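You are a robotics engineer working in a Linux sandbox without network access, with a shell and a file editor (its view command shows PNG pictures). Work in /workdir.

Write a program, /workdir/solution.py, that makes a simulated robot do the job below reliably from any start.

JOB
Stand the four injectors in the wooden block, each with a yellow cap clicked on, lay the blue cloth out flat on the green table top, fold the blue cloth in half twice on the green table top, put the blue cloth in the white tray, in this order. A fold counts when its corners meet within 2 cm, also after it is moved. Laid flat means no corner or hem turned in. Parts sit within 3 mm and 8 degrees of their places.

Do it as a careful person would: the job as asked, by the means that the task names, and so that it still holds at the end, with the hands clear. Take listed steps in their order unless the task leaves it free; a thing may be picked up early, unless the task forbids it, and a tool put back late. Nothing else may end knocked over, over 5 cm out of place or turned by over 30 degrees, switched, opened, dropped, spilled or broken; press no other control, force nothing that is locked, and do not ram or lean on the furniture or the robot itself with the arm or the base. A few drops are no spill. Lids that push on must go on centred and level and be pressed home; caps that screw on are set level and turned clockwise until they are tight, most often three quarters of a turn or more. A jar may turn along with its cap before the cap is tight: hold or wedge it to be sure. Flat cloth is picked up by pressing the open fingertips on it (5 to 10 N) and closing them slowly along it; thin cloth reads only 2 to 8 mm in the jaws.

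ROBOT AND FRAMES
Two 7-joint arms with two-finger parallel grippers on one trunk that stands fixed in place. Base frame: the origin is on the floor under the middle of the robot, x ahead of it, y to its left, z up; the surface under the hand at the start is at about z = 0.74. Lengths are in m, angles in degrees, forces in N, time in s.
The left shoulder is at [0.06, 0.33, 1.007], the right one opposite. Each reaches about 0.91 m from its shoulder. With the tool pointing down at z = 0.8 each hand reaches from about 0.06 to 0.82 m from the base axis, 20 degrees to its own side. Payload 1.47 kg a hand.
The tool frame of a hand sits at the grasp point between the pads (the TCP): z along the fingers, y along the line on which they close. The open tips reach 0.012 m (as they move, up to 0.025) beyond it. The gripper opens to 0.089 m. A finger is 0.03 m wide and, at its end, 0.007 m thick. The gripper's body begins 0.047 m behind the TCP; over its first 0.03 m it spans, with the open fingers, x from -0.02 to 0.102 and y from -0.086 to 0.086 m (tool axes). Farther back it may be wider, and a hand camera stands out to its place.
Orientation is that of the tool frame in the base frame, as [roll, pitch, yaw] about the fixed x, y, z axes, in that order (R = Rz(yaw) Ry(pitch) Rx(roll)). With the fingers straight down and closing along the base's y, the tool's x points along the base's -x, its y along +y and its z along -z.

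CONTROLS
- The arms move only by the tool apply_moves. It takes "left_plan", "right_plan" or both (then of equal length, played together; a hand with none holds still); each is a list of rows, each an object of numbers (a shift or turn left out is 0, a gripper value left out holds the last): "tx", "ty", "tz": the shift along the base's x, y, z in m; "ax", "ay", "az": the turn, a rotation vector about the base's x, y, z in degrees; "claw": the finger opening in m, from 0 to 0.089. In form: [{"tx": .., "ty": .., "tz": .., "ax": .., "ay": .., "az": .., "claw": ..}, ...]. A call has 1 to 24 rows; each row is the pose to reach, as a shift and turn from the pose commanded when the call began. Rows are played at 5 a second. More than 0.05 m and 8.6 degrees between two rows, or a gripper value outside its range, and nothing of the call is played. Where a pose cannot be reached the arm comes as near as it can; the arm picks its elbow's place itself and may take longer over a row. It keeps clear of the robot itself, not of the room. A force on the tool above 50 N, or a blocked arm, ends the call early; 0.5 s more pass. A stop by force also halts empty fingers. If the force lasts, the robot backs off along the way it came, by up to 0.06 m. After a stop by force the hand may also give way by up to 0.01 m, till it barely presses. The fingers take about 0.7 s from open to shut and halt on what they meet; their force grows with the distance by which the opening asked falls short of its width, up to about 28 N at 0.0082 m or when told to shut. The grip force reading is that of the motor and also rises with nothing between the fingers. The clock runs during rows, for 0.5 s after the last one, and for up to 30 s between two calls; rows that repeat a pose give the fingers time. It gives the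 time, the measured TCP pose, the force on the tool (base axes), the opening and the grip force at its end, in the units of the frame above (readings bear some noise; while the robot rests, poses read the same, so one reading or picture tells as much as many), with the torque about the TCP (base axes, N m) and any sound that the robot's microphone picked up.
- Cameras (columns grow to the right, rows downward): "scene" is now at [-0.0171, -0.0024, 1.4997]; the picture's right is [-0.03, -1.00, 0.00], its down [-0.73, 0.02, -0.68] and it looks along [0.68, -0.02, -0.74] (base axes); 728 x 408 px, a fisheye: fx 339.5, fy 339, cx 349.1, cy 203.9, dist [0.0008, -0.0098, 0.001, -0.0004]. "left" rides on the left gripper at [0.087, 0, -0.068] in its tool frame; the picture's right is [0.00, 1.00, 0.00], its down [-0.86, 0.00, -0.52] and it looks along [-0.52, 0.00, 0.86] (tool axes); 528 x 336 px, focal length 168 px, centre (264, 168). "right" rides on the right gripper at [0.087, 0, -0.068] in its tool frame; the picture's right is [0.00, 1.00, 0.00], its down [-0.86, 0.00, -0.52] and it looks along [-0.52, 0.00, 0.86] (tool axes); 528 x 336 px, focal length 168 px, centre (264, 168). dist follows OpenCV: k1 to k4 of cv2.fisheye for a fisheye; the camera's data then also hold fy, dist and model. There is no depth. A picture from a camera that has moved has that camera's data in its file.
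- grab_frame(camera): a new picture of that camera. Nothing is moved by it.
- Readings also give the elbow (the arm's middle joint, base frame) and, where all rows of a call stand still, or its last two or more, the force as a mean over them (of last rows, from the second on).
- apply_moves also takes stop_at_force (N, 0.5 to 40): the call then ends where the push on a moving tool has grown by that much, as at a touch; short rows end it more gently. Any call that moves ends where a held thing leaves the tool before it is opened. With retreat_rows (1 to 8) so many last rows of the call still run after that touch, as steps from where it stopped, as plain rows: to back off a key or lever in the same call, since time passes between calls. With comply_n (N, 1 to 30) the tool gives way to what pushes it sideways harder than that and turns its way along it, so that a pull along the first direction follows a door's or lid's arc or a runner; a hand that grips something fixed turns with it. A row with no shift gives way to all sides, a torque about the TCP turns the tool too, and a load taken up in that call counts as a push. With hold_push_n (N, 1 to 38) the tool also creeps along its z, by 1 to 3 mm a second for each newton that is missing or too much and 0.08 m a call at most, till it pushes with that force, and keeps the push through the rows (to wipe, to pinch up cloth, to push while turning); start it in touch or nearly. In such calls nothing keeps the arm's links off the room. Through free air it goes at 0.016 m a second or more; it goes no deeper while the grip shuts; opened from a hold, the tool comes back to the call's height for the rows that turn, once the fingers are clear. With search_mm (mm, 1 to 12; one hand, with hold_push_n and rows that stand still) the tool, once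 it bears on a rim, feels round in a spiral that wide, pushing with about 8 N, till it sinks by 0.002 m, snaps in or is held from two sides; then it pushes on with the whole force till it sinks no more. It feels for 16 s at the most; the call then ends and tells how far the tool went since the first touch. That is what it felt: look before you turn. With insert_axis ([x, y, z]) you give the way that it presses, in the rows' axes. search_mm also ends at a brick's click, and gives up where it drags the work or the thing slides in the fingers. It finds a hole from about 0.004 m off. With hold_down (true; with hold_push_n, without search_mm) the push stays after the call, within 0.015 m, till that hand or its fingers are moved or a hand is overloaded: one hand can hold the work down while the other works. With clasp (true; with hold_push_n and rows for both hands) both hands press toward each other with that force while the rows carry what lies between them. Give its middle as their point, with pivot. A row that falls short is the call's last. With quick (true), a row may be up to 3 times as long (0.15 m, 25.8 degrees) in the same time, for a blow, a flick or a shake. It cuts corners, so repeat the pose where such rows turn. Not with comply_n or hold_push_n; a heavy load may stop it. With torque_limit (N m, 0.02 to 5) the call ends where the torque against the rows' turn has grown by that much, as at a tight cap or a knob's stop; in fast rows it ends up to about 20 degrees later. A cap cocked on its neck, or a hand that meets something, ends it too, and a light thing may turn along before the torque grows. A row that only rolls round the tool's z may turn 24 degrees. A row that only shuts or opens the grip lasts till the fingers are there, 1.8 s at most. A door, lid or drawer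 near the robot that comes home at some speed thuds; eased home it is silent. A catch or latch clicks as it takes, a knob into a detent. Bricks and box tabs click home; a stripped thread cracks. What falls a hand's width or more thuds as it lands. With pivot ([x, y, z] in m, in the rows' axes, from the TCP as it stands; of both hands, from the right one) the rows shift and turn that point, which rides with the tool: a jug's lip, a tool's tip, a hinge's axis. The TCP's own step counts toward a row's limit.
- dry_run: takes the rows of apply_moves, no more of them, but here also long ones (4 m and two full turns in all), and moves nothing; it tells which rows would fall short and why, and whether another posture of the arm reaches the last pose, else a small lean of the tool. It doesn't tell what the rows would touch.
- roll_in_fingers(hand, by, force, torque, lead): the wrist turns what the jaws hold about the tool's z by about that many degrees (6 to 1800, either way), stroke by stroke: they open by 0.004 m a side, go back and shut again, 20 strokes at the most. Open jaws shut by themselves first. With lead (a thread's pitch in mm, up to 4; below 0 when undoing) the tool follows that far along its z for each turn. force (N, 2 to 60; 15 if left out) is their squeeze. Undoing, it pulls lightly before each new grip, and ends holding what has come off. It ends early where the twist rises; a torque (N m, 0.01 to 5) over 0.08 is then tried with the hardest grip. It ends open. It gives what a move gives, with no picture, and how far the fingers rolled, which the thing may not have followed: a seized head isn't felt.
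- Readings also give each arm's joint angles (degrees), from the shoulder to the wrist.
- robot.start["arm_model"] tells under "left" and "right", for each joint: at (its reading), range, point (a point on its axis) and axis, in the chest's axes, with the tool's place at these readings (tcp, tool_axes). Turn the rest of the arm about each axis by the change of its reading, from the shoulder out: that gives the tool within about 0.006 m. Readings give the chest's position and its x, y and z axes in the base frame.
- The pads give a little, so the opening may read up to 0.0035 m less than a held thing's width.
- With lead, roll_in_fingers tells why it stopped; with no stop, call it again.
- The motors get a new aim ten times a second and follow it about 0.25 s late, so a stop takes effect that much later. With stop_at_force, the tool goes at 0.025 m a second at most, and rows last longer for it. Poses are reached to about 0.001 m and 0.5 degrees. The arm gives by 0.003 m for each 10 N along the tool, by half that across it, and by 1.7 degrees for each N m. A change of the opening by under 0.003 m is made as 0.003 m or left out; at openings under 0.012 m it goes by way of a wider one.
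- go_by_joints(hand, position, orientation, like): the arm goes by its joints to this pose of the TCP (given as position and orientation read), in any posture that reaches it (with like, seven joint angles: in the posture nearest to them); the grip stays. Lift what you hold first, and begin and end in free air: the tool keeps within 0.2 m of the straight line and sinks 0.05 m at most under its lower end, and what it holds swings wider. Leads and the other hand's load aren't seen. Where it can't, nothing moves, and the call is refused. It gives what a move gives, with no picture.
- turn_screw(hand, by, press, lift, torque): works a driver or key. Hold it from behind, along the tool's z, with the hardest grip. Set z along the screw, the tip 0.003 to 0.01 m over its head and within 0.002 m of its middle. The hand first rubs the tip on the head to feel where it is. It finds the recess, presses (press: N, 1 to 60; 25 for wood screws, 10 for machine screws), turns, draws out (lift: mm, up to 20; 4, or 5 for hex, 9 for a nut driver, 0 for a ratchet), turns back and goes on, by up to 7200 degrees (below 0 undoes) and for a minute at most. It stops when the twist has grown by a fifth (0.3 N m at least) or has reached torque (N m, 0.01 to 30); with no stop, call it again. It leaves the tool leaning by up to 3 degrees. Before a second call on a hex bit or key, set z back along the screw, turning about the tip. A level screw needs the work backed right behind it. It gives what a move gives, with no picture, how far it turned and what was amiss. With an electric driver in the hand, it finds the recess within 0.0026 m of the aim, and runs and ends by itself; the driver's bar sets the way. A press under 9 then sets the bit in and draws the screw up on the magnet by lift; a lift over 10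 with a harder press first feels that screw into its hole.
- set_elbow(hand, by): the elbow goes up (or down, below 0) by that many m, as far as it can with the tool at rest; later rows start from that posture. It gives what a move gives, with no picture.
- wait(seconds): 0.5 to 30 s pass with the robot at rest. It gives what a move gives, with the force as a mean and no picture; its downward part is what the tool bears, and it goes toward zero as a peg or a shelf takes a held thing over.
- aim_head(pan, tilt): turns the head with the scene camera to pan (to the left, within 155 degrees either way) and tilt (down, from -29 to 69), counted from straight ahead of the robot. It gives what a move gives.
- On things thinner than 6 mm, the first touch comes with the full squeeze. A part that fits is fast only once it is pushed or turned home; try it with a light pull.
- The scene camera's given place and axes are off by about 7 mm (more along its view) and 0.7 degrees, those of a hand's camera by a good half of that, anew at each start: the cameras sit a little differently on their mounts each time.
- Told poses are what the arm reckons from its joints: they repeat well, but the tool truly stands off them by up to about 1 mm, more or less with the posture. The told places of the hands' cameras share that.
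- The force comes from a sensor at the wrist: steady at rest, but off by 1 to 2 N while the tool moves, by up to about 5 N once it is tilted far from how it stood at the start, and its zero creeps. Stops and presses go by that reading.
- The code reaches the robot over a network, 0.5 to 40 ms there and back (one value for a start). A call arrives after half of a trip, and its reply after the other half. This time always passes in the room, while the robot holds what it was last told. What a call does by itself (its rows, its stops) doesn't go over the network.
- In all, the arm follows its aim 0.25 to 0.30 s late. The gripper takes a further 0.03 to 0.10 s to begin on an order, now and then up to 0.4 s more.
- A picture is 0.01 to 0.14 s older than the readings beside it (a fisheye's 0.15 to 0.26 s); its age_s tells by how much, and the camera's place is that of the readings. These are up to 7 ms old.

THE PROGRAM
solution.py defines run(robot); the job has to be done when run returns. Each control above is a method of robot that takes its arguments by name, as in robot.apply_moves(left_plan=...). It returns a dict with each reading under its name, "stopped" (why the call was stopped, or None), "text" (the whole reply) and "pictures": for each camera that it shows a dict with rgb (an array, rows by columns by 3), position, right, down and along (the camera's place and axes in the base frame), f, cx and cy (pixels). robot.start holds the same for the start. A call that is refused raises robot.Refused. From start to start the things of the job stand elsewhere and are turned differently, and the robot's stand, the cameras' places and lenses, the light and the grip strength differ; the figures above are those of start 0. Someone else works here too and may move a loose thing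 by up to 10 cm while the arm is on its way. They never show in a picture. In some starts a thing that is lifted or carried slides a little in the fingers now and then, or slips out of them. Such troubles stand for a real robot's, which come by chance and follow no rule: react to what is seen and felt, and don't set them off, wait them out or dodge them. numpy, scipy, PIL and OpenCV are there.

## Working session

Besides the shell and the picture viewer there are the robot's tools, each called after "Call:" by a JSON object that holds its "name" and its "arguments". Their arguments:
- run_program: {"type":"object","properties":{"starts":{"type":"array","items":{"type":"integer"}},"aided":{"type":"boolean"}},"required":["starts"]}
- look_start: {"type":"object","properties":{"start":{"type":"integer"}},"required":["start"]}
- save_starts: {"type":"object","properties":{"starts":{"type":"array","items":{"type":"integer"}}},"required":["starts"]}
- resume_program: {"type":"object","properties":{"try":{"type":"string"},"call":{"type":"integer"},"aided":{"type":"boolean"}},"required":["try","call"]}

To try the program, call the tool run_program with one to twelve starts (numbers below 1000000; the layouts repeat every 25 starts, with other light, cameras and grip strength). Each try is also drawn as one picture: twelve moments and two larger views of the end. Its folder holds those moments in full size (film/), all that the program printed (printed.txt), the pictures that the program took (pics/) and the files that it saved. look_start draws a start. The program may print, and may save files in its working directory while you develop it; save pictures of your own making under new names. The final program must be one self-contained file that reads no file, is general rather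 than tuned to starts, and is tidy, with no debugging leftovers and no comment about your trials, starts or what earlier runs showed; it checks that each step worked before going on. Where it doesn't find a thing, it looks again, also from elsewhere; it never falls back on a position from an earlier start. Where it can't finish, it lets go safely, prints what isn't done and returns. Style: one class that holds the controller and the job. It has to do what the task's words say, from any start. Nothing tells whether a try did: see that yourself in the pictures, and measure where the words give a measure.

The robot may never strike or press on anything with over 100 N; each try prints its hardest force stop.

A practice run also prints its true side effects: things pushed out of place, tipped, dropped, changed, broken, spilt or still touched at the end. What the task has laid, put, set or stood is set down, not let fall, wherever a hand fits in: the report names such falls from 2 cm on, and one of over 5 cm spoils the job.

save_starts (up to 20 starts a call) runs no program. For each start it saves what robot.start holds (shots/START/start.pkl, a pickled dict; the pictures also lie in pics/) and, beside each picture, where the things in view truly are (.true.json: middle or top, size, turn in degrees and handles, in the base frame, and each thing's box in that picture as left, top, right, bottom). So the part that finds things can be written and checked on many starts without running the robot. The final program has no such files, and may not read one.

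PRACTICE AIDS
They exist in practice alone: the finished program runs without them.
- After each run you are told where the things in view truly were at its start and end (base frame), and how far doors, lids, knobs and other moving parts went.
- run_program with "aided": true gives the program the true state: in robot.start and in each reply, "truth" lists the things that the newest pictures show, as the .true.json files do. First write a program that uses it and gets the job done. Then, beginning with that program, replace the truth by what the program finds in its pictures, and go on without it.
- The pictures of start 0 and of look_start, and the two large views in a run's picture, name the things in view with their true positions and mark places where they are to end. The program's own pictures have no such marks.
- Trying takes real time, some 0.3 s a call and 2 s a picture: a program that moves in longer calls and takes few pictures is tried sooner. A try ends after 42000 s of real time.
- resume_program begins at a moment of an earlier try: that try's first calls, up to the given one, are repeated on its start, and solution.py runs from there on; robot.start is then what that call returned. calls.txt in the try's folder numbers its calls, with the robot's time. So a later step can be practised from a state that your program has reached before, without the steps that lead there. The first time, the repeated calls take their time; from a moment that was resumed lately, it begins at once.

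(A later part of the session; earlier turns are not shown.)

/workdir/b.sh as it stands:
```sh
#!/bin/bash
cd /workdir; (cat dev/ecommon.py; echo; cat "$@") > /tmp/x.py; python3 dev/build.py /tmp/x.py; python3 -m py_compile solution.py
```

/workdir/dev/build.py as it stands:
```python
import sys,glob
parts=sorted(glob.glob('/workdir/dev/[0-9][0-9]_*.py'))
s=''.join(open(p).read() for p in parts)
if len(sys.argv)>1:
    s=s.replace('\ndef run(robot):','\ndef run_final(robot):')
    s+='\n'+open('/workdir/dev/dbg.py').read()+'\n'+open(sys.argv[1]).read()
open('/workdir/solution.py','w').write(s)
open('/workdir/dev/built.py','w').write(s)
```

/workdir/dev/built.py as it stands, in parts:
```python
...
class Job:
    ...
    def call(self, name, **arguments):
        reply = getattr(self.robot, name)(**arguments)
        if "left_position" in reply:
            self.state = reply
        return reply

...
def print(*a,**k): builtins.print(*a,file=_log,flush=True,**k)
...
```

View /workdir/pics/m.png

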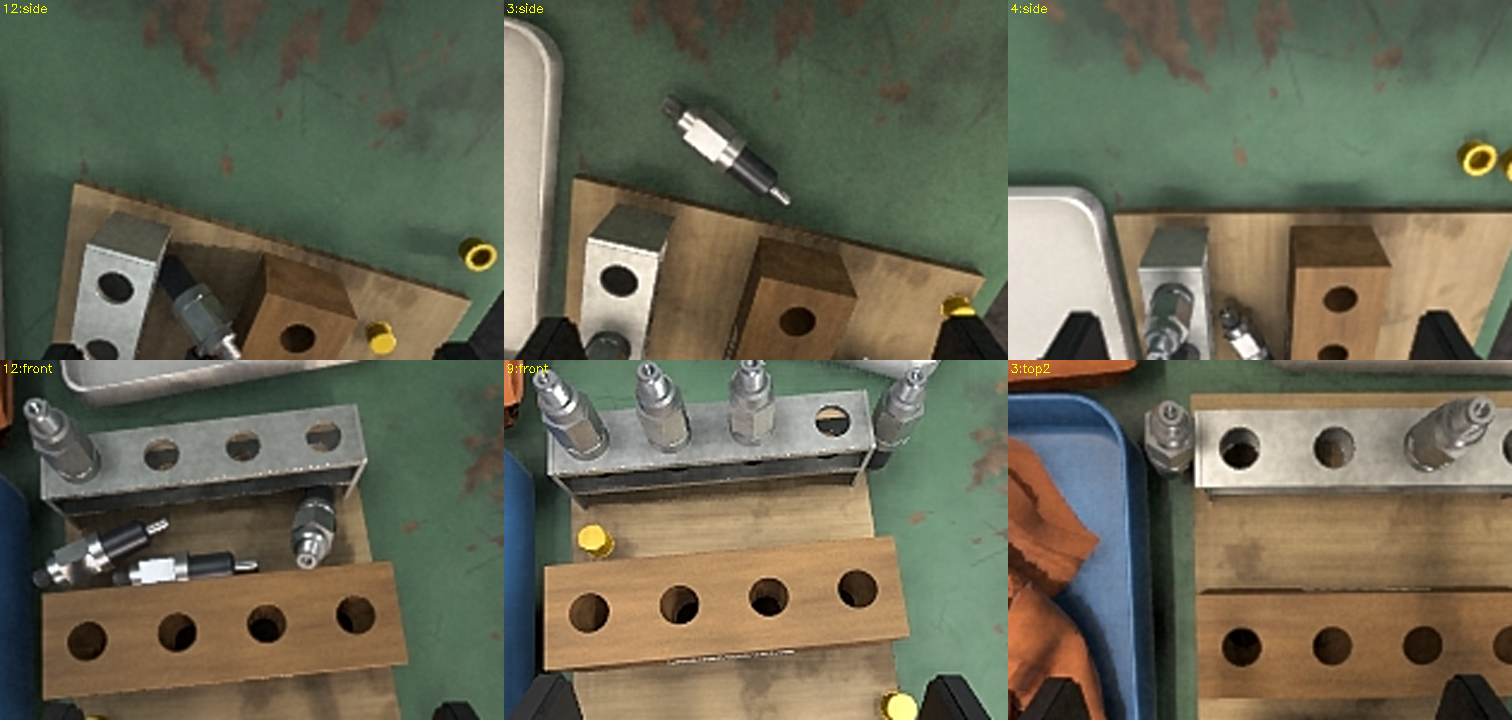

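```bash
cd /workdir && cp -r dev dev_old && cat > dev/00_head.py <<'EOF'
"""Stand four capped injectors in the block, then spread, fold and put away the blue cloth."""
from itertools import combinations, product
from types import SimpleNamespace as Record

import cv2
import numpy as np
from scipy import ndimage
from scipy.optimize import least_squares, minimize
from scipy.spatial.transform import Rotation

HANDS = ("left", "right")
OTHER = {"left": "right", "right": "left"}
SIDE = {"left": 1.0, "right": -1.0}
UP = np.array([0.0, 0.0, 1.0])
DOWN = np.diag([1.0, -1.0, -1.0])
OPEN = 0.089
TIP = 0.025
CAMERA_AT = np.array([0.087, 0.0, -0.068])
CAMERA_ALONG = np.array([-0.5175, 0.0, 0.8557])


class Trouble(Exception):
    """A step could not be done."""


# ---------------------------------------------------------------------- geometry

def unit(v):
    v = np.asarray(v, float)
    return v / max(np.linalg.norm(v), 1e-12)


def apart(a, b):
    """The level distance between two places."""
    return float(np.hypot(a[0] - b[0], a[1] - b[1]))


def heading(degrees):
    return np.array([np.cos(np.radians(degrees)), np.sin(np.radians(degrees)), 0.0])


def bearing(v):
    return float(np.degrees(np.arctan2(v[1], v[0])))


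def wrap(degrees, period=360.0):
    return (degrees + period / 2) % period - period / 2


def at(xy, z):
    return np.array([xy[0], xy[1], z], float)


def spin(vector):
    """The rotation matrix of a rotation vector in radians."""
    return cv2.Rodrigues(np.asarray(vector, float))[0]


def attitude(yaw, pitch=0.0, roll=0.0):
    """Tool axes, counted from fingers down and camera ahead; a pitch below 0 points the fingers ahead."""
    return Rotation.from_euler("ZYX", [yaw, pitch, roll], degrees=True).as_matrix() @ DOWN


def tip_reach(opening):
    """How far the fingertips stand beyond the TCP at this opening."""
    return -0.030 + np.sqrt(0.055 ** 2 - (opening / 2 - 0.009) ** 2)


def arm_chain(model, joints):
    """The tool's place and axes in the chest's frame, and the Jacobian, at these joint angles."""
    turn, shift, points, axes = np.eye(3), np.zeros(3), [], []
    for point, axis, change in zip(model.point, model.axis, np.radians(joints - model.at)):
        points.append(turn @ point + shift)
        axes.append(turn @ axis)
        turn = turn @ spin(axis * change)
        shift = points[-1] - turn @ point
    place = turn @ model.tcp + shift
    return place, turn @ model.tool_axes.T, np.hstack([np.cross(axes, place - points), axes]).T


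def strain(joints):
    """0 for a posture at ease, 1 and more near a joint's end, full stretch or the straight wrist."""
    if joints is None:
        return np.inf
    return max(0.0, (-joints[1] - 30) / 35, (joints[3] - 135) / 35, (75 - joints[3]) / 35,
               (abs(joints[4]) - 60) / 60, (50 - joints[5]) / 30, (joints[5] - 125) / 30,
               (abs(joints[6]) - 125) / 40)

EOF
cat > dev/02_pictures.py <<'EOF'

# ---------------------------------------------------------------------- pictures

def gripper_mask(shape):
    """The pixels of a hand's picture that its own open gripper leaves free."""
    mask = np.ones(shape, np.uint8)
    outline = np.array([(0, 336), (0, 300), (85, 285), (128, 232), (168, 197), (198, 197), (206, 232), (180, 275)])
    cv2.fillPoly(mask, [np.vstack([outline, (outline * [-1, 1] + [528, 0])[::-1]]).astype(np.int32)], 0)
    return mask > 0


def make_view(picture, error):
    """A picture with its camera's place and axes corrected by the error of the mount."""
    told = np.array([picture["right"], picture["down"], picture["along"]], float).T
    rgb = np.asarray(picture["rgb"], np.float32)
    return Record(picture=picture, rgb=rgb, free=gripper_mask(rgb.shape[:2]),
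                  place=np.asarray(picture["position"], float) + told @ error[:3], axes=told @ spin(error[3:]),
                  f=picture["f"], centre=np.array([picture["cx"], picture["cy"]]) - 0.5)


def project(view, points):
    local = (np.asarray(points) - view.place) @ view.axes
    return view.centre + view.f * local[..., :2] / np.maximum(local[..., 2:], 1e-3)


def rays(view, pixels):
    flat = (np.asarray(pixels, float) - view.centre) / view.f
    return np.concatenate([flat, np.ones_like(flat[..., :1])], axis=-1) @ view.axes.T


def on_level(view, pixels, z):
    """Where the rays through these pixels meet the level z."""
    ray = rays(view, pixels)
    return view.place + ray * (z - view.place[2]) / np.minimum(ray[..., 2:], -1e-3)


def sample(image, pixels):
    """An image's values at these pixels, 0 outside it."""
    grid = np.asarray(pixels, np.float32)
    flat = grid if grid.ndim == 3 else grid.reshape(1, -1, 2)
    values = cv2.remap(image.astype(np.float32, copy=False), flat, None, cv2.INTER_LINEAR)
    return values.reshape(grid.shape[:-1] + image.shape[2:])


def level_grid(middle, half, step):
    """Places on the level of a middle point; rows run along x, columns along y."""
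    along_x, along_y = (np.arange(-round(h / step), round(h / step) + 1) * step for h in np.broadcast_to(half, 2))
    return np.asarray(middle, float) + np.stack(np.meshgrid(along_x, along_y, [0.0], indexing="ij"), axis=-1)[:, :, 0]


def from_above(view, grid):
    """The colours that a view shows at the places of a grid, and which of these it sees."""
    pixels = project(view, grid)
    return sample(view.rgb, pixels), sample(view.free, pixels) > 0.99


def tints(rgb):
    """Red against green and blue against green, both free of brightness."""
    logs = np.log(rgb + 6.0)
    return logs[..., 0] - logs[..., 1], logs[..., 2] - logs[..., 1]


def is_green(rgb):
    red, blue = tints(rgb)
    return (red < -0.12) & (blue < -0.06) & (rgb[..., 1] > 25)


def table_matches(views, middle):
    """Pixel pairs that show the same spot of the table's pattern in two views."""
    grid = level_grid(middle, 0.17, 0.001)
    maps = []
    for view in views:
        rgb, seen = from_above(view, grid)
        pattern = np.dstack([tints(rgb)[0], np.log(rgb.sum(axis=-1) + 18.0)])
        pattern = cv2.GaussianBlur(pattern, (0, 0), 1.2) - cv2.GaussianBlur(pattern, (0, 0), 7.0)
        plain = cv2.blur(is_green(rgb).astype(np.float32), (41, 41)) > 0.45
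        near = np.linalg.norm(grid - view.place, axis=-1) < 0.34
        maps.append((pattern, ndimage.minimum_filter(seen, 51, mode="constant") & plain & near))
    matches = []
    for a, b in combinations(range(len(views)), 2):
        usable = maps[a][1] & maps[b][1]
        usable[:36] = usable[-36:] = usable[:, :36] = usable[:, -36:] = False
        spots = cv2.goodFeaturesToTrack(maps[a][0][..., 0].copy(), 40, 0.02, 16, mask=usable.astype(np.uint8), blockSize=15)
        for column, row in [] if spots is None else spots[:, 0].astype(int):
            patch = maps[a][0][row - 17:row + 18, column - 17:column + 18]
            score = cv2.matchTemplate(maps[b][0][row - 35:row + 36, column - 35:column + 36], patch, cv2.TM_CCOEFF_NORMED)
            i, k = np.unravel_index(np.argmax(score), score.shape)
            if score[i, k] > 0.7 and 0 < i < 36 and 0 < k < 36:
                fine = [(s[0] - s[2]) / (2 * (s[0] - 2 * s[1] + s[2]) - 1e-9) for s in (score[i - 1:i + 2, k], score[i, k - 1:k + 2])]
                moved = grid[row, column] + at(np.add(fine, [i - 18, k - 18]) * 0.001, 0)
                matches.append((a, b, *project(views[a], grid[row, column]), *project(views[b], moved)))
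    return np.array(matches).reshape(-1, 6)


def mount_error(pictures, middle):
    """The camera's shift and turn on its mount that make its views of the table agree, and how well they do."""
    error = np.zeros(6)
    for _ in range(2):
        views = [make_view(picture, error) for picture in pictures]
        matches = table_matches(views, middle)
        if len(matches) < 25:
            return error, np.inf

        def misfit(trial):
            ends = np.zeros((2, len(matches), 3))
            for index, picture in enumerate(pictures):
                view = make_view(picture, trial)
                for end in range(2):
                    own = matches[:, end] == index
                    ends[end, own] = on_level(view, matches[own, 2 + 2 * end:4 + 2 * end], middle[2])
            return np.r_[(ends[0] - ends[1])[:, :2].ravel() / 0.0005, trial / np.repeat([0.004, 0.008], 3)]

        fit = least_squares(misfit, error, loss="soft_l1", x_scale=0.005)
        error = fit.x
    return error, float(np.median(np.abs(fit.fun)) * 0.0005)

EOF
cat > dev/t1.py <<'EOF'
import pickle,time,sys
exec(open('/workdir/dev/00_head.py').read()+open('/workdir/dev/02_pictures.py').read())
np.set_printoptions(precision=2,suppress=True,linewidth=200)
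E={}
for s in (0,1,2,3,4,6,7,9,10,12):
    D=pickle.load(open('/workdir/data/d%d.pkl'%s,'rb'))
    bd=[t for t in D['top3']['truth'] if t['name']=='injector board'][0]['centre']
    F=np.array([bd[0]+0.02,bd[1]-0.36,0.74])
    for h in HANDS:
        t=time.time(); P=[D['cal_%s%d'%(h,i)] for i in range(4)]
        e,r=mount_error(P,F); E[s,h]=e
        V=[make_view(p,e) for p in P]
        col=[np.median(v.rgb[is_green(v.rgb)&v.free],axis=0) for v in V]
        print(s,h,e[:3]*1000,np.degrees(e[3:]),'res %.2f'%(r*1000),len(table_matches(V,F)),'%.1fs'%(time.time()-t),col[0],[int(c[1]) for c in col],np.array(tints(col[0])))
pickle.dump(E,open('/workdir/data/E.pkl','wb'))
EOF
python3 dev/t1.py
```

```text
0 left [ 3.37 -4.36  0.76] [-0.55  0.22 -0.03] res 0.30 148 0.9s [69. 90. 70.] [90, 86, 88, 86] [-0.25 -0.23]
0 right [-1.77  4.13 11.95] [ 0.4  -0.07 -0.1 ] res 0.32 128 0.7s [75. 94. 74.] [94, 94, 89, 96] [-0.21 -0.22]
1 left [ 0.2  -5.4  -0.33] [ 0.05  0.18 -0.25] res 0.20 167 0.9s [74. 97. 78.] [97, 121, 109, 117] [-0.25 -0.2 ]
1 right [ 1.74 -3.59  1.14] [-0.14  0.01 -0.36] res 0.10 200 1.1s [ 78. 108.  92.] [108, 99, 98, 96] [-0.31 -0.15]
2 left [ 1.8  -2.53  3.43] [-0.05 -0.58  0.45] res 0.25 117 0.8s [77. 99. 85.] [99, 105, 102, 111] [-0.24 -0.14]
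2 right [ 1.4  -2.24  7.79] [-0.01  0.03 -0.09] res 0.18 113 0.8s [ 97. 119. 103.] [119, 120, 98, 100] [-0.19 -0.14]
3 left [-0.9   1.97 13.5 ] [-0.33 -0.11  0.17] res 0.28 126 1.1s [66. 81. 63.] [81, 86, 84, 83] [-0.19 -0.23]
3 right [-2.68  2.23  0.33] [-0.35 -0.32 -0.35] res 0.11 107 0.6s [76. 95. 75.] [95, 94, 89, 109] [-0.21 -0.22]
4 left [ 0.51 -1.46 -3.63] [-0.96 -0.08  0.23] res 0.62 147 0.8s [ 85. 108.  88.] [108, 124, 114, 119] [-0.23 -0.19]
4 right [-4.73  0.16  8.89] [-0.17 -0.05 -0.32] res 0.17 147 0.9s [ 90. 113.  93.] [113, 123, 109, 119] [-0.21 -0.18]
6 left [-0.59 -2.4   1.88] [-0.61  0.26  0.26] res 0.10 125 0.8s [101. 129. 105.] [129, 133, 124, 115] [-0.23 -0.2 ]
6 right [-2.55  0.17 -7.94] [-0.37  0.3  -0.06] res 0.33 145 0.8s [ 89. 116.  97.] [116, 123, 104, 112] [-0.25 -0.17]
7 left [ 0.28  0.44 -4.05] [-0.24  0.1   0.03] res 0.18 169 0.9s [64. 83. 66.] [83, 93, 81, 90] [-0.24 -0.21]
7 right [-0.69  3.65 -4.89] [0.2  0.37 0.04] res 0.16 152 1.1s [ 87. 106.  82.] [106, 108, 92, 97] [-0.19 -0.24]
9 left [1.94 1.92 3.12] [-0.64 -0.18  0.13] res 0.24 126 0.7s [105. 135. 110.] [135, 122, 115, 123] [-0.24 -0.2 ]
9 right [ 0.05 -1.43 -0.49] [ 0.23 -0.4  -0.23] res 0.08 120 0.8s [111. 138. 112.] [138, 124, 121, 130] [-0.21 -0.2 ]
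10 left [ 2.78 -0.32  0.74] [ 0.13 -0.07 -0.47] res 0.21 137 0.8s [ 82. 109.  86.] [109, 126, 113, 133] [-0.27 -0.22]
10 right [ 0.89  0.39 -5.03] [0.23 0.02 0.02] res 0.12 155 0.8s [ 94. 123. 100.] [123, 121, 110, 122] [-0.25 -0.2 ]
12 left [-0.61 -4.26  2.63] [-0.08 -0.51  0.88] res 0.15 155 0.9s [72. 93. 74.] [93, 92, 91, 89] [-0.24 -0.21]
12 right [-1.17  1.4   4.98] [ 0.24 -0.91  0.55] res 0.29 158 0.9s [74. 96. 78.] [96, 90, 84, 86] [-0.24 -0.19]
```

```bash
cd /workdir && cat > dev/tcommon.py <<'EOF'
import pickle,time,sys,glob
exec(''.join(open(p).read() for p in sorted(glob.glob('/workdir/dev/0[0-9]_*.py'))))
np.set_printoptions(precision=3,suppress=True,linewidth=200)
E=pickle.load(open('/workdir/data/E.pkl','rb'))
def load(s):
    D=pickle.load(open('/workdir/data/d%d.pkl'%s,'rb')); V={}
    for t,p in D.items():
        v=make_view(p,E[s,p['hand']]); V[t]=v
    for h in HANDS:
        c=np.median(np.vstack([v.rgb[is_green(v.rgb)&v.free] for t,v in V.items() if t.startswith('cal_'+h)]),axis=0)
        for t,v in V.items():
            if D[t]['hand']==h: v.rgb=v.rgb*(np.array([86,110,90],np.float32)/c)
    T={}
    for p in D.values():
        for t in p['truth']: T[(t['name'],tuple(t.get('centre',t.get('top'))))]=t
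    return V,list(T.values())
def tile(ims,cols,sc=1,name='/workdir/pics/m.png'):
    ims=[np.clip(i if i.ndim==3 else np.dstack([i]*3),0,255).astype(np.uint8) for i in ims]
    ims=[cv2.resize(i,None,fx=sc,fy=sc,interpolation=cv2.INTER_CUBIC) for i in ims]
    H=max(i.shape[0] for i in ims);W=max(i.shape[1] for i in ims)
    ims=[np.pad(i,((0,H-i.shape[0]),(0,W-i.shape[1]),(0,0))) for i in ims]
    while len(ims)%cols: ims.append(ims[0]*0)
    cv2.imwrite(name,np.vstack([np.hstack(ims[i:i+cols]) for i in range(0,len(ims),cols)])[...,::-1])
EOF
cat > /tmp/t.py <<'EOF'
exec(open('/workdir/dev/tcommon.py').read())
ims=[]
for s,t in ((12,'top2'),(3,'top4'),(0,'top1'),(10,'top0')):
    V,T=load(s); v=V[t]; rgb=v.rgb[70:260,140:390]
    r,b=tints(cv2.GaussianBlur(rgb,(0,0),0.6))
    ims+=[rgb,np.dstack([128+r*200,128+0*r,128+b*200]),255*np.exp(-(r*r+b*b)/0.15**2)]
    if s==12:
        for n,p in dict(board=(0.33,0.30,0.752),gap=(0.49,0.3,0.752),block=(0.41,0.325,0.802),rack=(0.52,0.325,0.8),nut=(0.461,0.335,0.773),hex=(0.461,0.362,0.775),shirt=(0.41,0.55,0.8),ltray=(0.42,0.46,0.78),cap=(0.372,0.409,0.766)).items():
            c=sample(v.rgb,project(v,np.array([p])))[0]; print(n,c,np.array(tints(c)))
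tile(ims,3,1.75)
EOF
python3 /tmp/t.py
```

```text
board [193.855 160.028 118.287] [ 0.185 -0.29 ]
gap [99.636 85.739 67.158] [ 0.141 -0.226]
block [164.609 120.936  81.548] [ 0.296 -0.371]
rack [186.185 191.405 186.072] [-0.027 -0.027]
nut [79.061 79.882 84.237] [-0.01   0.049]
hex [191.191 196.296 199.307] [-0.026  0.015]
shirt [227.439 129.969  89.23 ] [ 0.54  -0.356]
ltray [ 87.54  115.075 156.563] [-0.258  0.295]
cap [230.027 193.425  74.037] [ 0.169 -0.913]
```

View /workdir/pics/m.png

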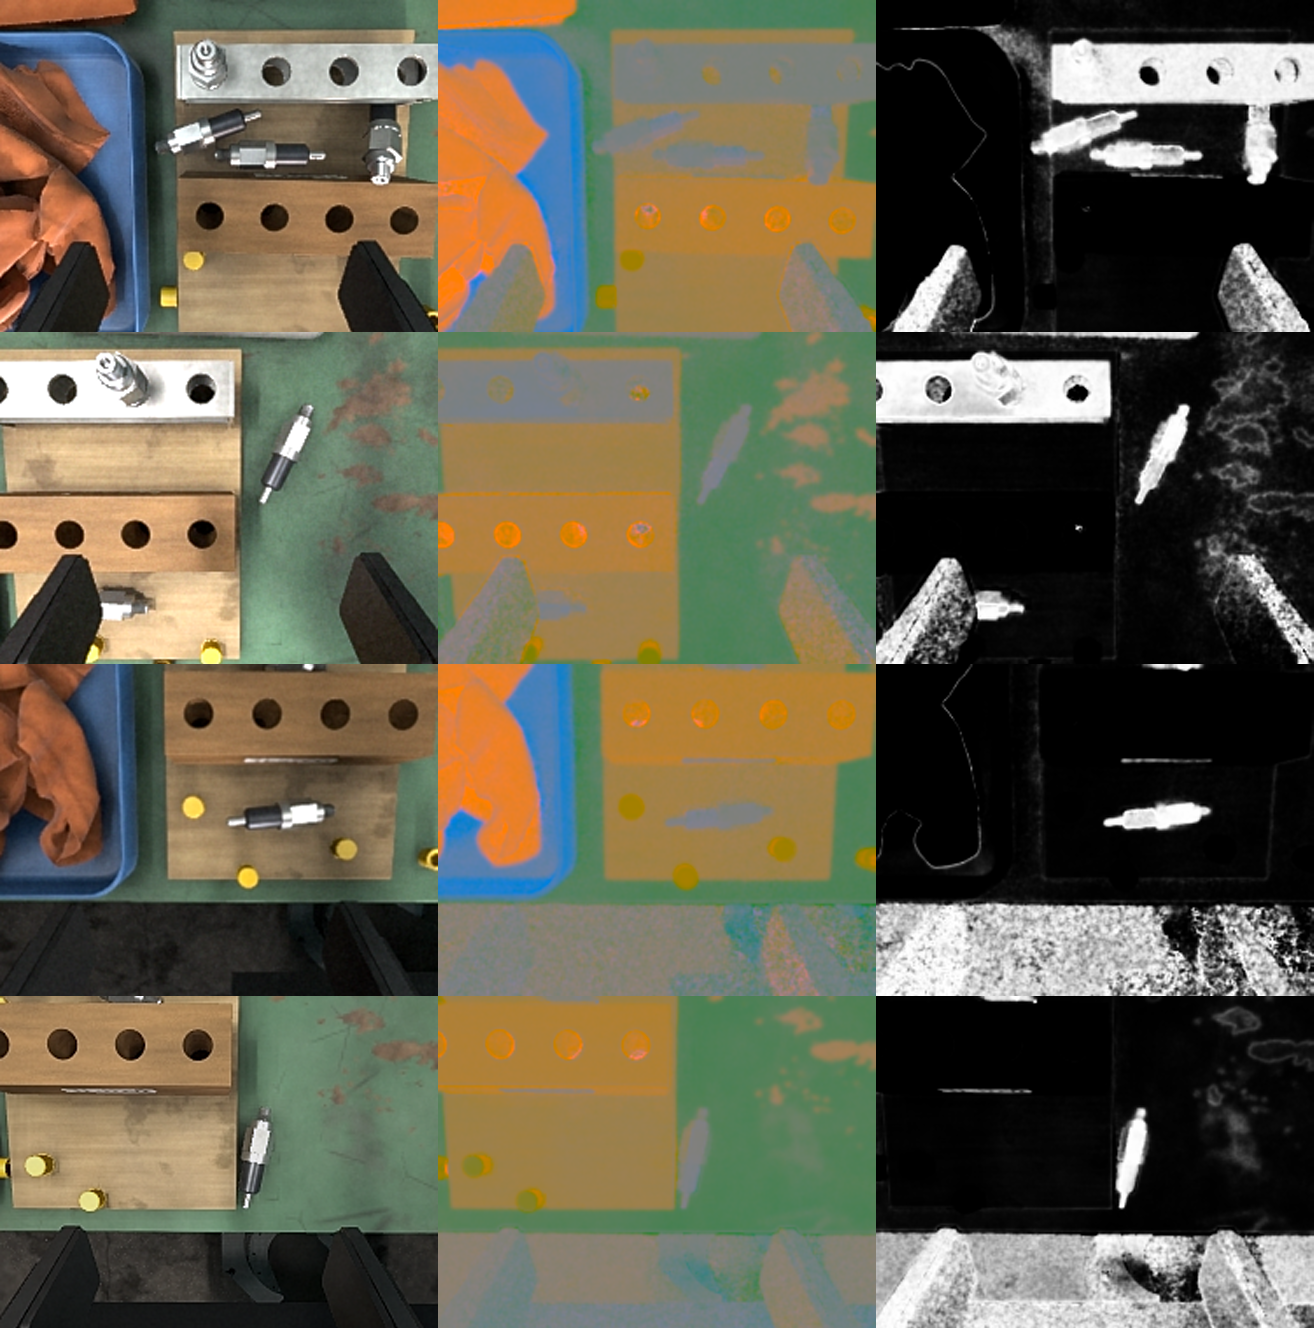

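```bash
cd /workdir && cat > /tmp/t.py <<'EOF'
exec(open('/workdir/dev/tcommon.py').read())
def orth(v,c,half,step=0.00025):
    g=level_grid(c,half,step); im=from_above(v,g)[0].copy()
    n=int(round(0.01/step)); r0,c0=im.shape[0]//2,im.shape[1]//2
    im[r0%n::n,::4]=(255,0,0); im[::4,c0%n::n]=(255,0,0); im[r0,::2]=(255,255,0); im[::2,c0]=(255,255,0)
    return im
V,T=load(12); V2,T2=load(2); V0,_=load(0); V1,_=load(1)
ims=[orth(V['top3'],(0.461,0.345,0.764),(0.03,0.055),0.0002),orth(V2['top3'],(0.48,0.324,0.765),(0.03,0.055),0.0002)]
tile(ims,2,1,'/tmp/a.png')
ims=[orth(V['top3'],(0.52,0.325,0.80),(0.03,0.11),0.0002),orth(V0['top3'],(0.422,0.425,0.802),(0.035,0.11),0.0002)]
tile(ims,1,1,'/tmp/b.png')
a,b=cv2.imread('/tmp/a.png'),cv2.imread('/tmp/b.png'); w=min(a.shape[1],b.shape[1]); cv2.imwrite('/workdir/pics/m.png',np.vstack([a[:,:w],b[:,:w]]))
EOF
python3 /tmp/t.py
```

```text
(no output)
```

View /workdir/pics/m.png

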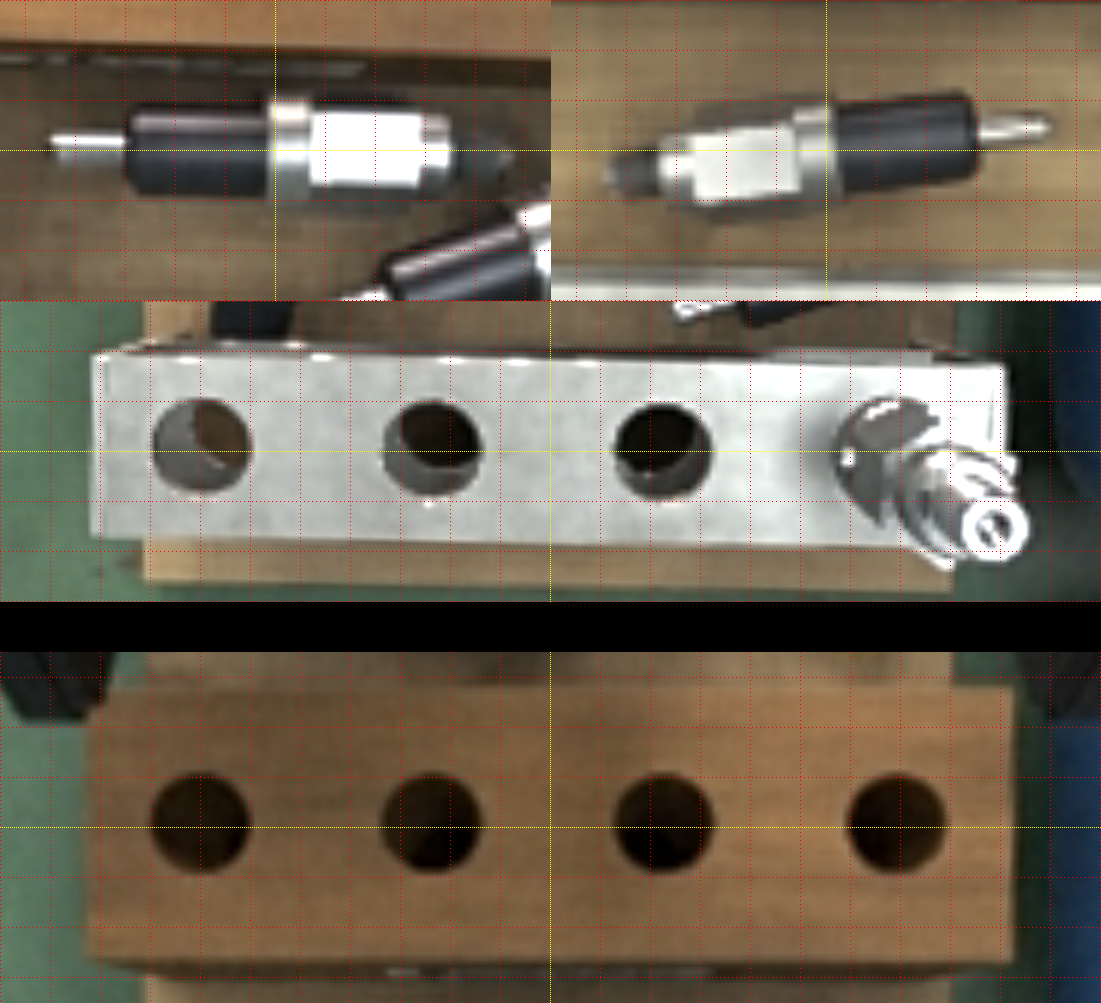

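```bash
cd /workdir && cat > /tmp/t.py <<'EOF'
exec(open('/workdir/dev/tcommon.py').read())
ims=[]
for s,idx in ((12,(0,1,2)),(3,(1,2)),(4,(3,))):
    V,T=load(s); caps=[t for t in T if 'cap' in t['name']]
    for c in caps:
        if c['tilt']==0 and len(ims)>5: continue
        print(s,c['centre'],c['tilt'],c['yaw'],c['foot_top_z'])
        p=np.array(c['centre']); vs=sorted([v for v in V.values() if sample(v.free,project(v,p[None]))[0]>0.9],key=lambda v:np.linalg.norm(v.place-p))[:6]
        for v in vs:
            u=project(v,p); g=np.stack(np.meshgrid(np.arange(-14,14,0.2),np.arange(-14,14,0.2)),-1)+u
            ims.append(cv2.remap(v.rgb,g.astype(np.float32),None,cv2.INTER_CUBIC))
tile(ims,12,0.85)
EOF
python3 /tmp/t.py
```

```text
12 [0.346, 0.268, 0.759] 0 -115.0 [0.752, 0.766]
12 [0.331, 0.433, 0.748] 90 0.0 [0.738, 0.759]
12 [0.31, 0.193, 0.747] 180 -105.0 [0.74, 0.754]
3 [0.28, 0.247, 0.749] 90 88.0 [0.736, 0.761]
3 [0.285, 0.384, 0.748] 89 47.0 [0.736, 0.761]
4 [0.459, 0.243, 0.747] 180 0.0 [0.74, 0.754]
4 [0.677, 0.482, 0.749] 90 0.0 [0.736, 0.761]
4 [0.487, 0.239, 0.747] 180 27.0 [0.74, 0.754]
```

View /workdir/pics/m.png

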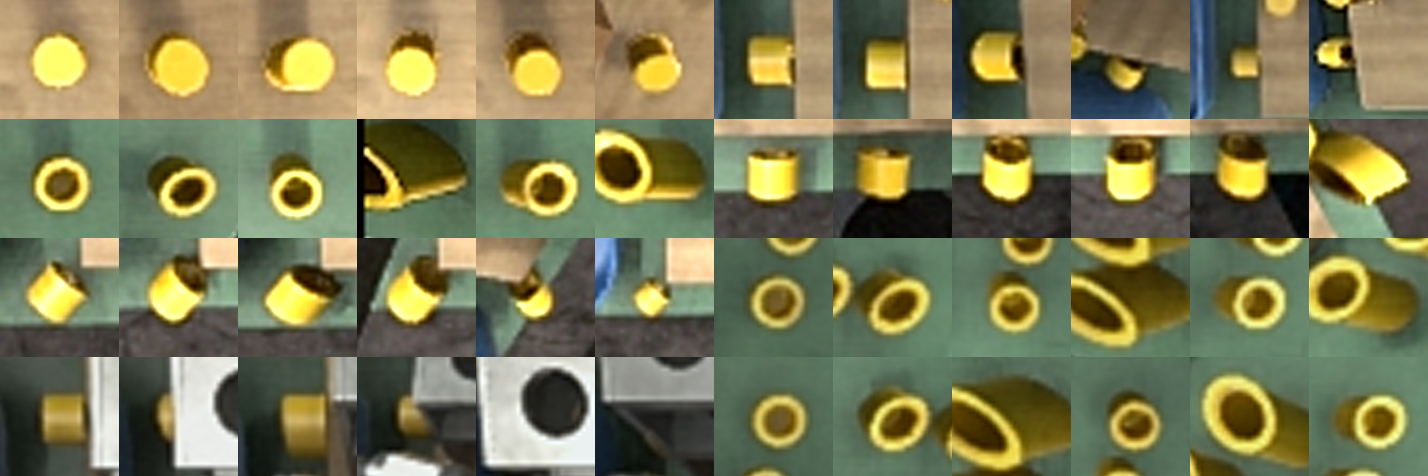

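```bash
cd /workdir
cat > dev/10_motion.py <<'EOF'

class Job:
    """The controller of the two arms, and the job that they do."""

    def __init__(self, robot):
        self.robot = robot
        self.state = robot.start
        self.models = {hand: Record(**{key: np.array(value, float) for key, value in robot.start["arm_model"][hand].items()})
                       for hand in HANDS}
        self.chest = np.array(robot.start["chest position"], float)
        self.mounts = {hand: np.zeros(6) for hand in HANDS}
        self.gains = {hand: np.ones(3, np.float32) for hand in HANDS}
        self.table = 0.74

    # ------------------------------------------------------------------ readings

    def call(self, name, **arguments):
        reply = getattr(self.robot, name)(**arguments)
        if "left_position" in reply:
            self.state = reply
        return reply

    def position(self, hand):
        return np.array(self.state[hand + "_position"], float)

    def axes(self, hand):
        return Rotation.from_euler("xyz", self.state[hand + "_orientation"], degrees=True).as_matrix()

    def joints(self, hand):
        return np.array(self.state[hand + "_joint angles"], float)

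    def width(self, hand):
        return self.state[hand + "_gripper_width"]

    def force(self, hand):
        return np.array(self.state[hand + "_force"], float)

    # ------------------------------------------------------------------ postures

    def azimuth(self, hand, place):
        """The direction from the hand's shoulder to a place."""
        return bearing(np.asarray(place) - self.chest - self.models[hand].point[0])

    def posture(self, hand, place, axes, near=None):
        """The joint angles of the plain elbow-up posture for a pose, or None; near is a posture to go on from."""
        if near is None:
            swing = self.azimuth(hand, place - 0.2 * axes[:, 2])
            twist = wrap(bearing(axes[:, 0] + np.cross(axes[:, 1], -UP)) - swing)
            joints = np.array([-SIDE[hand] * swing, 0.0, 0.0, 110.0, 0.0, 70.0, SIDE[hand] * twist])
        else:
            joints = np.array(near, float)
        moving = [0, 1, 3, 4, 5, 6]
        for _ in range(30):
            reached, turned, jacobian = arm_chain(self.models[hand], joints)
            miss = np.r_[place - self.chest - reached, cv2.Rodrigues(axes @ turned.T)[0][:, 0]]
            if np.abs(miss).max() < 0.001:
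                if near is None:
                    joints[6] = wrap(joints[6])
                return joints
            part = jacobian[:, moving]
            change = np.degrees(np.linalg.solve(part.T @ part + 1e-4 * np.eye(6), part.T @ miss))
            joints[moving] += change * min(1.0, 20.0 / np.abs(change).max())
        return None

    def path_strain(self, hand, poses):
        """The worst strain of the arm along a path of poses."""
        joints, worst = None, 0.0
        for place, axes in self.between(poses, 0.06, 20.0):
            joints = self.posture(hand, place, axes, joints)
            worst = max(worst, strain(joints))
            if worst > 2:
                break
        return worst

    def leaning(self, hand, place, yaw):
        """A pose with the fingers down, leaning outward only as much as the reach demands."""
        place = np.asarray(place, float)
        across = heading(self.azimuth(hand, place) - 90)
        for lean in range(0, 64, 4):
            axes = spin(across * np.radians(lean)) @ attitude(yaw)
            joints = self.posture(hand, place, axes)
            if joints is not None and joints[3] > 58:
                break
        return place, axes

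    # ------------------------------------------------------------------ moving

    @staticmethod
    def steps(start, end, step, turn):
        angle = Rotation.from_matrix(end[1] @ start[1].T).magnitude()
        return max(int(np.ceil(max(np.linalg.norm(end[0] - start[0]) / step, np.degrees(angle) / turn) - 1e-6)), 1)

    @staticmethod
    def leg(start, end, count):
        vector = Rotation.from_matrix(end[1] @ start[1].T).as_rotvec()
        return [(start[0] + (end[0] - start[0]) * part, spin(vector * part) @ start[1])
                for part in np.arange(1, count + 1) / count]

    def between(self, poses, step, turn):
        """The poses along a path, no farther apart than a step and a turn."""
        return poses[:1] + [pose for start, end in zip(poses, poses[1:])
                            for pose in self.leg(start, end, self.steps(start, end, step, turn))]

    def pose(self, hand):
        return self.position(hand), self.axes(hand)

    def follow(self, paths, step=0.04, claws=None, **options):
        """Lead the hands together through their waypoints, each a pose or a place; tell whether they got there."""
        ends = {hand: self.pose(hand) for hand in paths}
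        tracks = {hand: [] for hand in paths}
        for points in zip(*paths.values()):
            starts = ends
            ends = {hand: (np.asarray(point[0], float), point[1]) if isinstance(point, tuple)
                    else (np.asarray(point, float), starts[hand][1]) for hand, point in zip(paths, points)}
            count = max(self.steps(starts[hand], ends[hand], step, 7.5) for hand in paths)
            for hand in paths:
                tracks[hand] += self.leg(starts[hand], ends[hand], count)
        for first in range(0, len(next(iter(tracks.values()))), 22):
            plans = {}
            for hand, track in tracks.items():
                place, axes = self.pose(hand)
                rows = [dict(zip(("tx", "ty", "tz", "ax", "ay", "az"), map(float, np.r_[
                    goal - place, Rotation.from_matrix(turned @ axes.T).as_rotvec(degrees=True)])))
                    for goal, turned in track[first:first + 22]]
                if claws and hand in claws:
                    rows = [dict(row, claw=float(claws[hand])) for row in rows]
                plans[hand + "_plan"] = rows + rows[-1:] * 2
            if self.call("apply_moves", **plans, **options)["stopped"]:
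                return False
        return all(np.linalg.norm(self.position(hand) - ends[hand][0]) < 0.005 for hand in paths)

    def move(self, hand, place, axes=None, claw=None, **options):
        goal = (place, self.axes(hand) if axes is None else axes)
        return self.follow({hand: [goal]}, claws=None if claw is None else {hand: claw}, **options)

    def shift(self, hand, by, **options):
        return self.move(hand, self.position(hand) + by, **options)

    def grip(self, hands, opening):
        hands = [hands] if isinstance(hands, str) else hands
        self.call("apply_moves", **{hand + "_plan": [{"claw": float(opening)}] for hand in hands})

    def swing(self, hand, place, axes):
        """Go by the joints, through free air, to a pose in the plain posture."""
        joints = self.posture(hand, np.asarray(place, float), axes)
        if joints is None:
            raise Trouble(f"the {hand} hand cannot reach where it has to go")
        self.call("go_by_joints", hand=hand, position=[float(v) for v in place], like=[float(v) for v in joints],
                  orientation=[float(v) for v in Rotation.from_matrix(axes).as_euler("xyz", degrees=True)])

    def view(self, hand):
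        """A new picture of a hand's camera, with its pose and its colours set right."""
        picture = self.call("grab_frame", camera=hand)["pictures"][hand]
        return make_view(picture, self.mounts[hand], self.gains[hand])

EOF
python3 - <<'EOF'
import re
p='/workdir/dev/02_pictures.py'; s=open(p).read()
s=s.replace('def make_view(picture, error):','def make_view(picture, error, gain=1.0):').replace('rgb = np.asarray(picture["rgb"], np.float32)\n','rgb = np.asarray(picture["rgb"], np.float32) * gain\n')
open(p,'w').write(s)
EOF
cat > dev/dbg.py <<'EOF'
import time, pickle, builtins, os
np.set_printoptions(precision=4,suppress=True,linewidth=200,legacy='1.25')
_log=open('log.txt','w')
def print(*a,**k): builtins.print(*a,file=_log,flush=True,**k)
START=int(os.getcwd().split('start')[-1]) if 'start' in os.getcwd() else 0
class Dbg(Job):
    truth=None; n=0
    def call(s,name,**k):
        s.n+=1
        o=Job.call(s,name,**k)
        if o.get('truth'): s.truth=o['truth']
        if o.get('stopped') and not k.get('stop_at_force'): print('  #%d STOP'%s.n,name,o['stopped'])
        for line in o['text'].split('\n'):
            if line.strip() and line!='taken' and not line.startswith(('stopped in','left_','right_','clock','chest','head pan','left joints','right joints','truth')): print('  #%d TEXT'%s.n,line[:300])
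        return o
    def follow(s,paths,**k):
        ok=Job.follow(s,paths,**k)
        if not ok and not s.state.get('stopped'):
            for h in paths: print('  #%d SHORT'%s.n,h,paths[h][-1][0],s.position(h),s.joints(h))
        return ok
    def things(s,n): return [t for t in (s.truth or s.robot.start.get('truth') or []) if t['name']==n]
    def pic(s,c): return s.call('grab_frame',camera=c)['pictures'][c]
    def cl(s,tag='',cam='scene'):
        s.pic(cam)
        for c in s.things('blue cloth'):
            print('#%d %.1f %s'%(s.n,s.state['clock'],tag),c['own_corners'],c['lies_open'],c['top_z'],'w',s.width('left'),s.width('right'))
            return np.array(c['own_corners'])
def spread(k): return max(np.linalg.norm(a-b) for a in k for b in k)
EOF
: > dev/ecommon.py
cat > dev/e11.py <<'EOF'
def run(robot):
    j=Dbg(robot); D={}
    j.swing('left',[0.45,0.3,1.05],attitude(0)); j.swing('right',[0.45,-0.3,1.05],attitude(0))
    print(j.joints('left'),j.posture('left',*j.pose('left')),j.joints('right'),j.posture('right',*j.pose('right')))
    a=attitude(90,-110); cam=np.array([0.45,-0.03,1.12])
    j.swing('right',cam-a@CAMERA_AT,a); print(j.joints('right'),j.posture('right',*j.pose('right')))
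    def shot(t): j.call('wait',seconds=0.5); D[t]=dict(j.pic('right'),tcp=j.position('left'),axes=j.axes('left'),w=j.width('left'))
    j.move('left',[0.45,0.2,1.03],attitude(90))
    for w in (0,0.03,0.06,0.089):
        j.grip('left',w); shot('back%d'%(w*1000))
    j.move('left',[0.45,0.2,1.03],attitude(0)); j.grip('left',0.03); shot('side')
    j.move('left',[0.45,0.17,1.10]); shot('side2')
    j.move('left',[0.45,0.17,1.10],attitude(90)); shot('back2')
    pickle.dump(D,open('data.pkl','wb'))
EOF
./b.sh dev/e11.py; cat > /tmp/t.py <<'EOF'
exec(open('/workdir/solution.py').read().split('import time, pickle')[0])
import pickle,time
np.set_printoptions(precision=1,suppress=True)
j=Job(Record(start=pickle.load(open('/workdir/shots/1/start.pkl','rb'))))
t=time.time()
for h,p,a in (('left',[0.45,0.3,1.05],(0,)),('right',[0.45,-0.3,1.05],(0,)),('right',np.array([0.45,-0.03,1.12])-attitude(90,-110)@CAMERA_AT,(90,-110)),('left',[0.3,0.35,0.77],(0,-25)),('left',[0.3,0.35,0.77],(120,-25)),('left',[0.25,0.35,0.77],(90,0)),('left',[0.8,0.35,0.77],(90,0))):
    q=j.posture(h,np.array(p),attitude(*a)); print(q,strain(q))
print(time.time()-t)
EOF
python3 /tmp/t.py
```

```text
[  4.4 -17.1   0.  120.8   0.   76.3   4.4] 0.0
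[  4.4 -17.1   0.  120.8   0.   76.3   4.4] 0.0
[  21.7   13.9    0.   132.1  118.8   95.1 -148.6] 0.9797395934884638
[-16.3 -11.    0.  191.6 -16.  -25.6  -0.4] 2.518699822417561
[  8.5  -5.5   0.  161.5 -28.5  43.8 152.7] 0.7584412079204339
[ -6.  -33.1   0.  184.7   0.   28.4  84. ] 1.4195074057120354
None inf
0.01151275634765625
```

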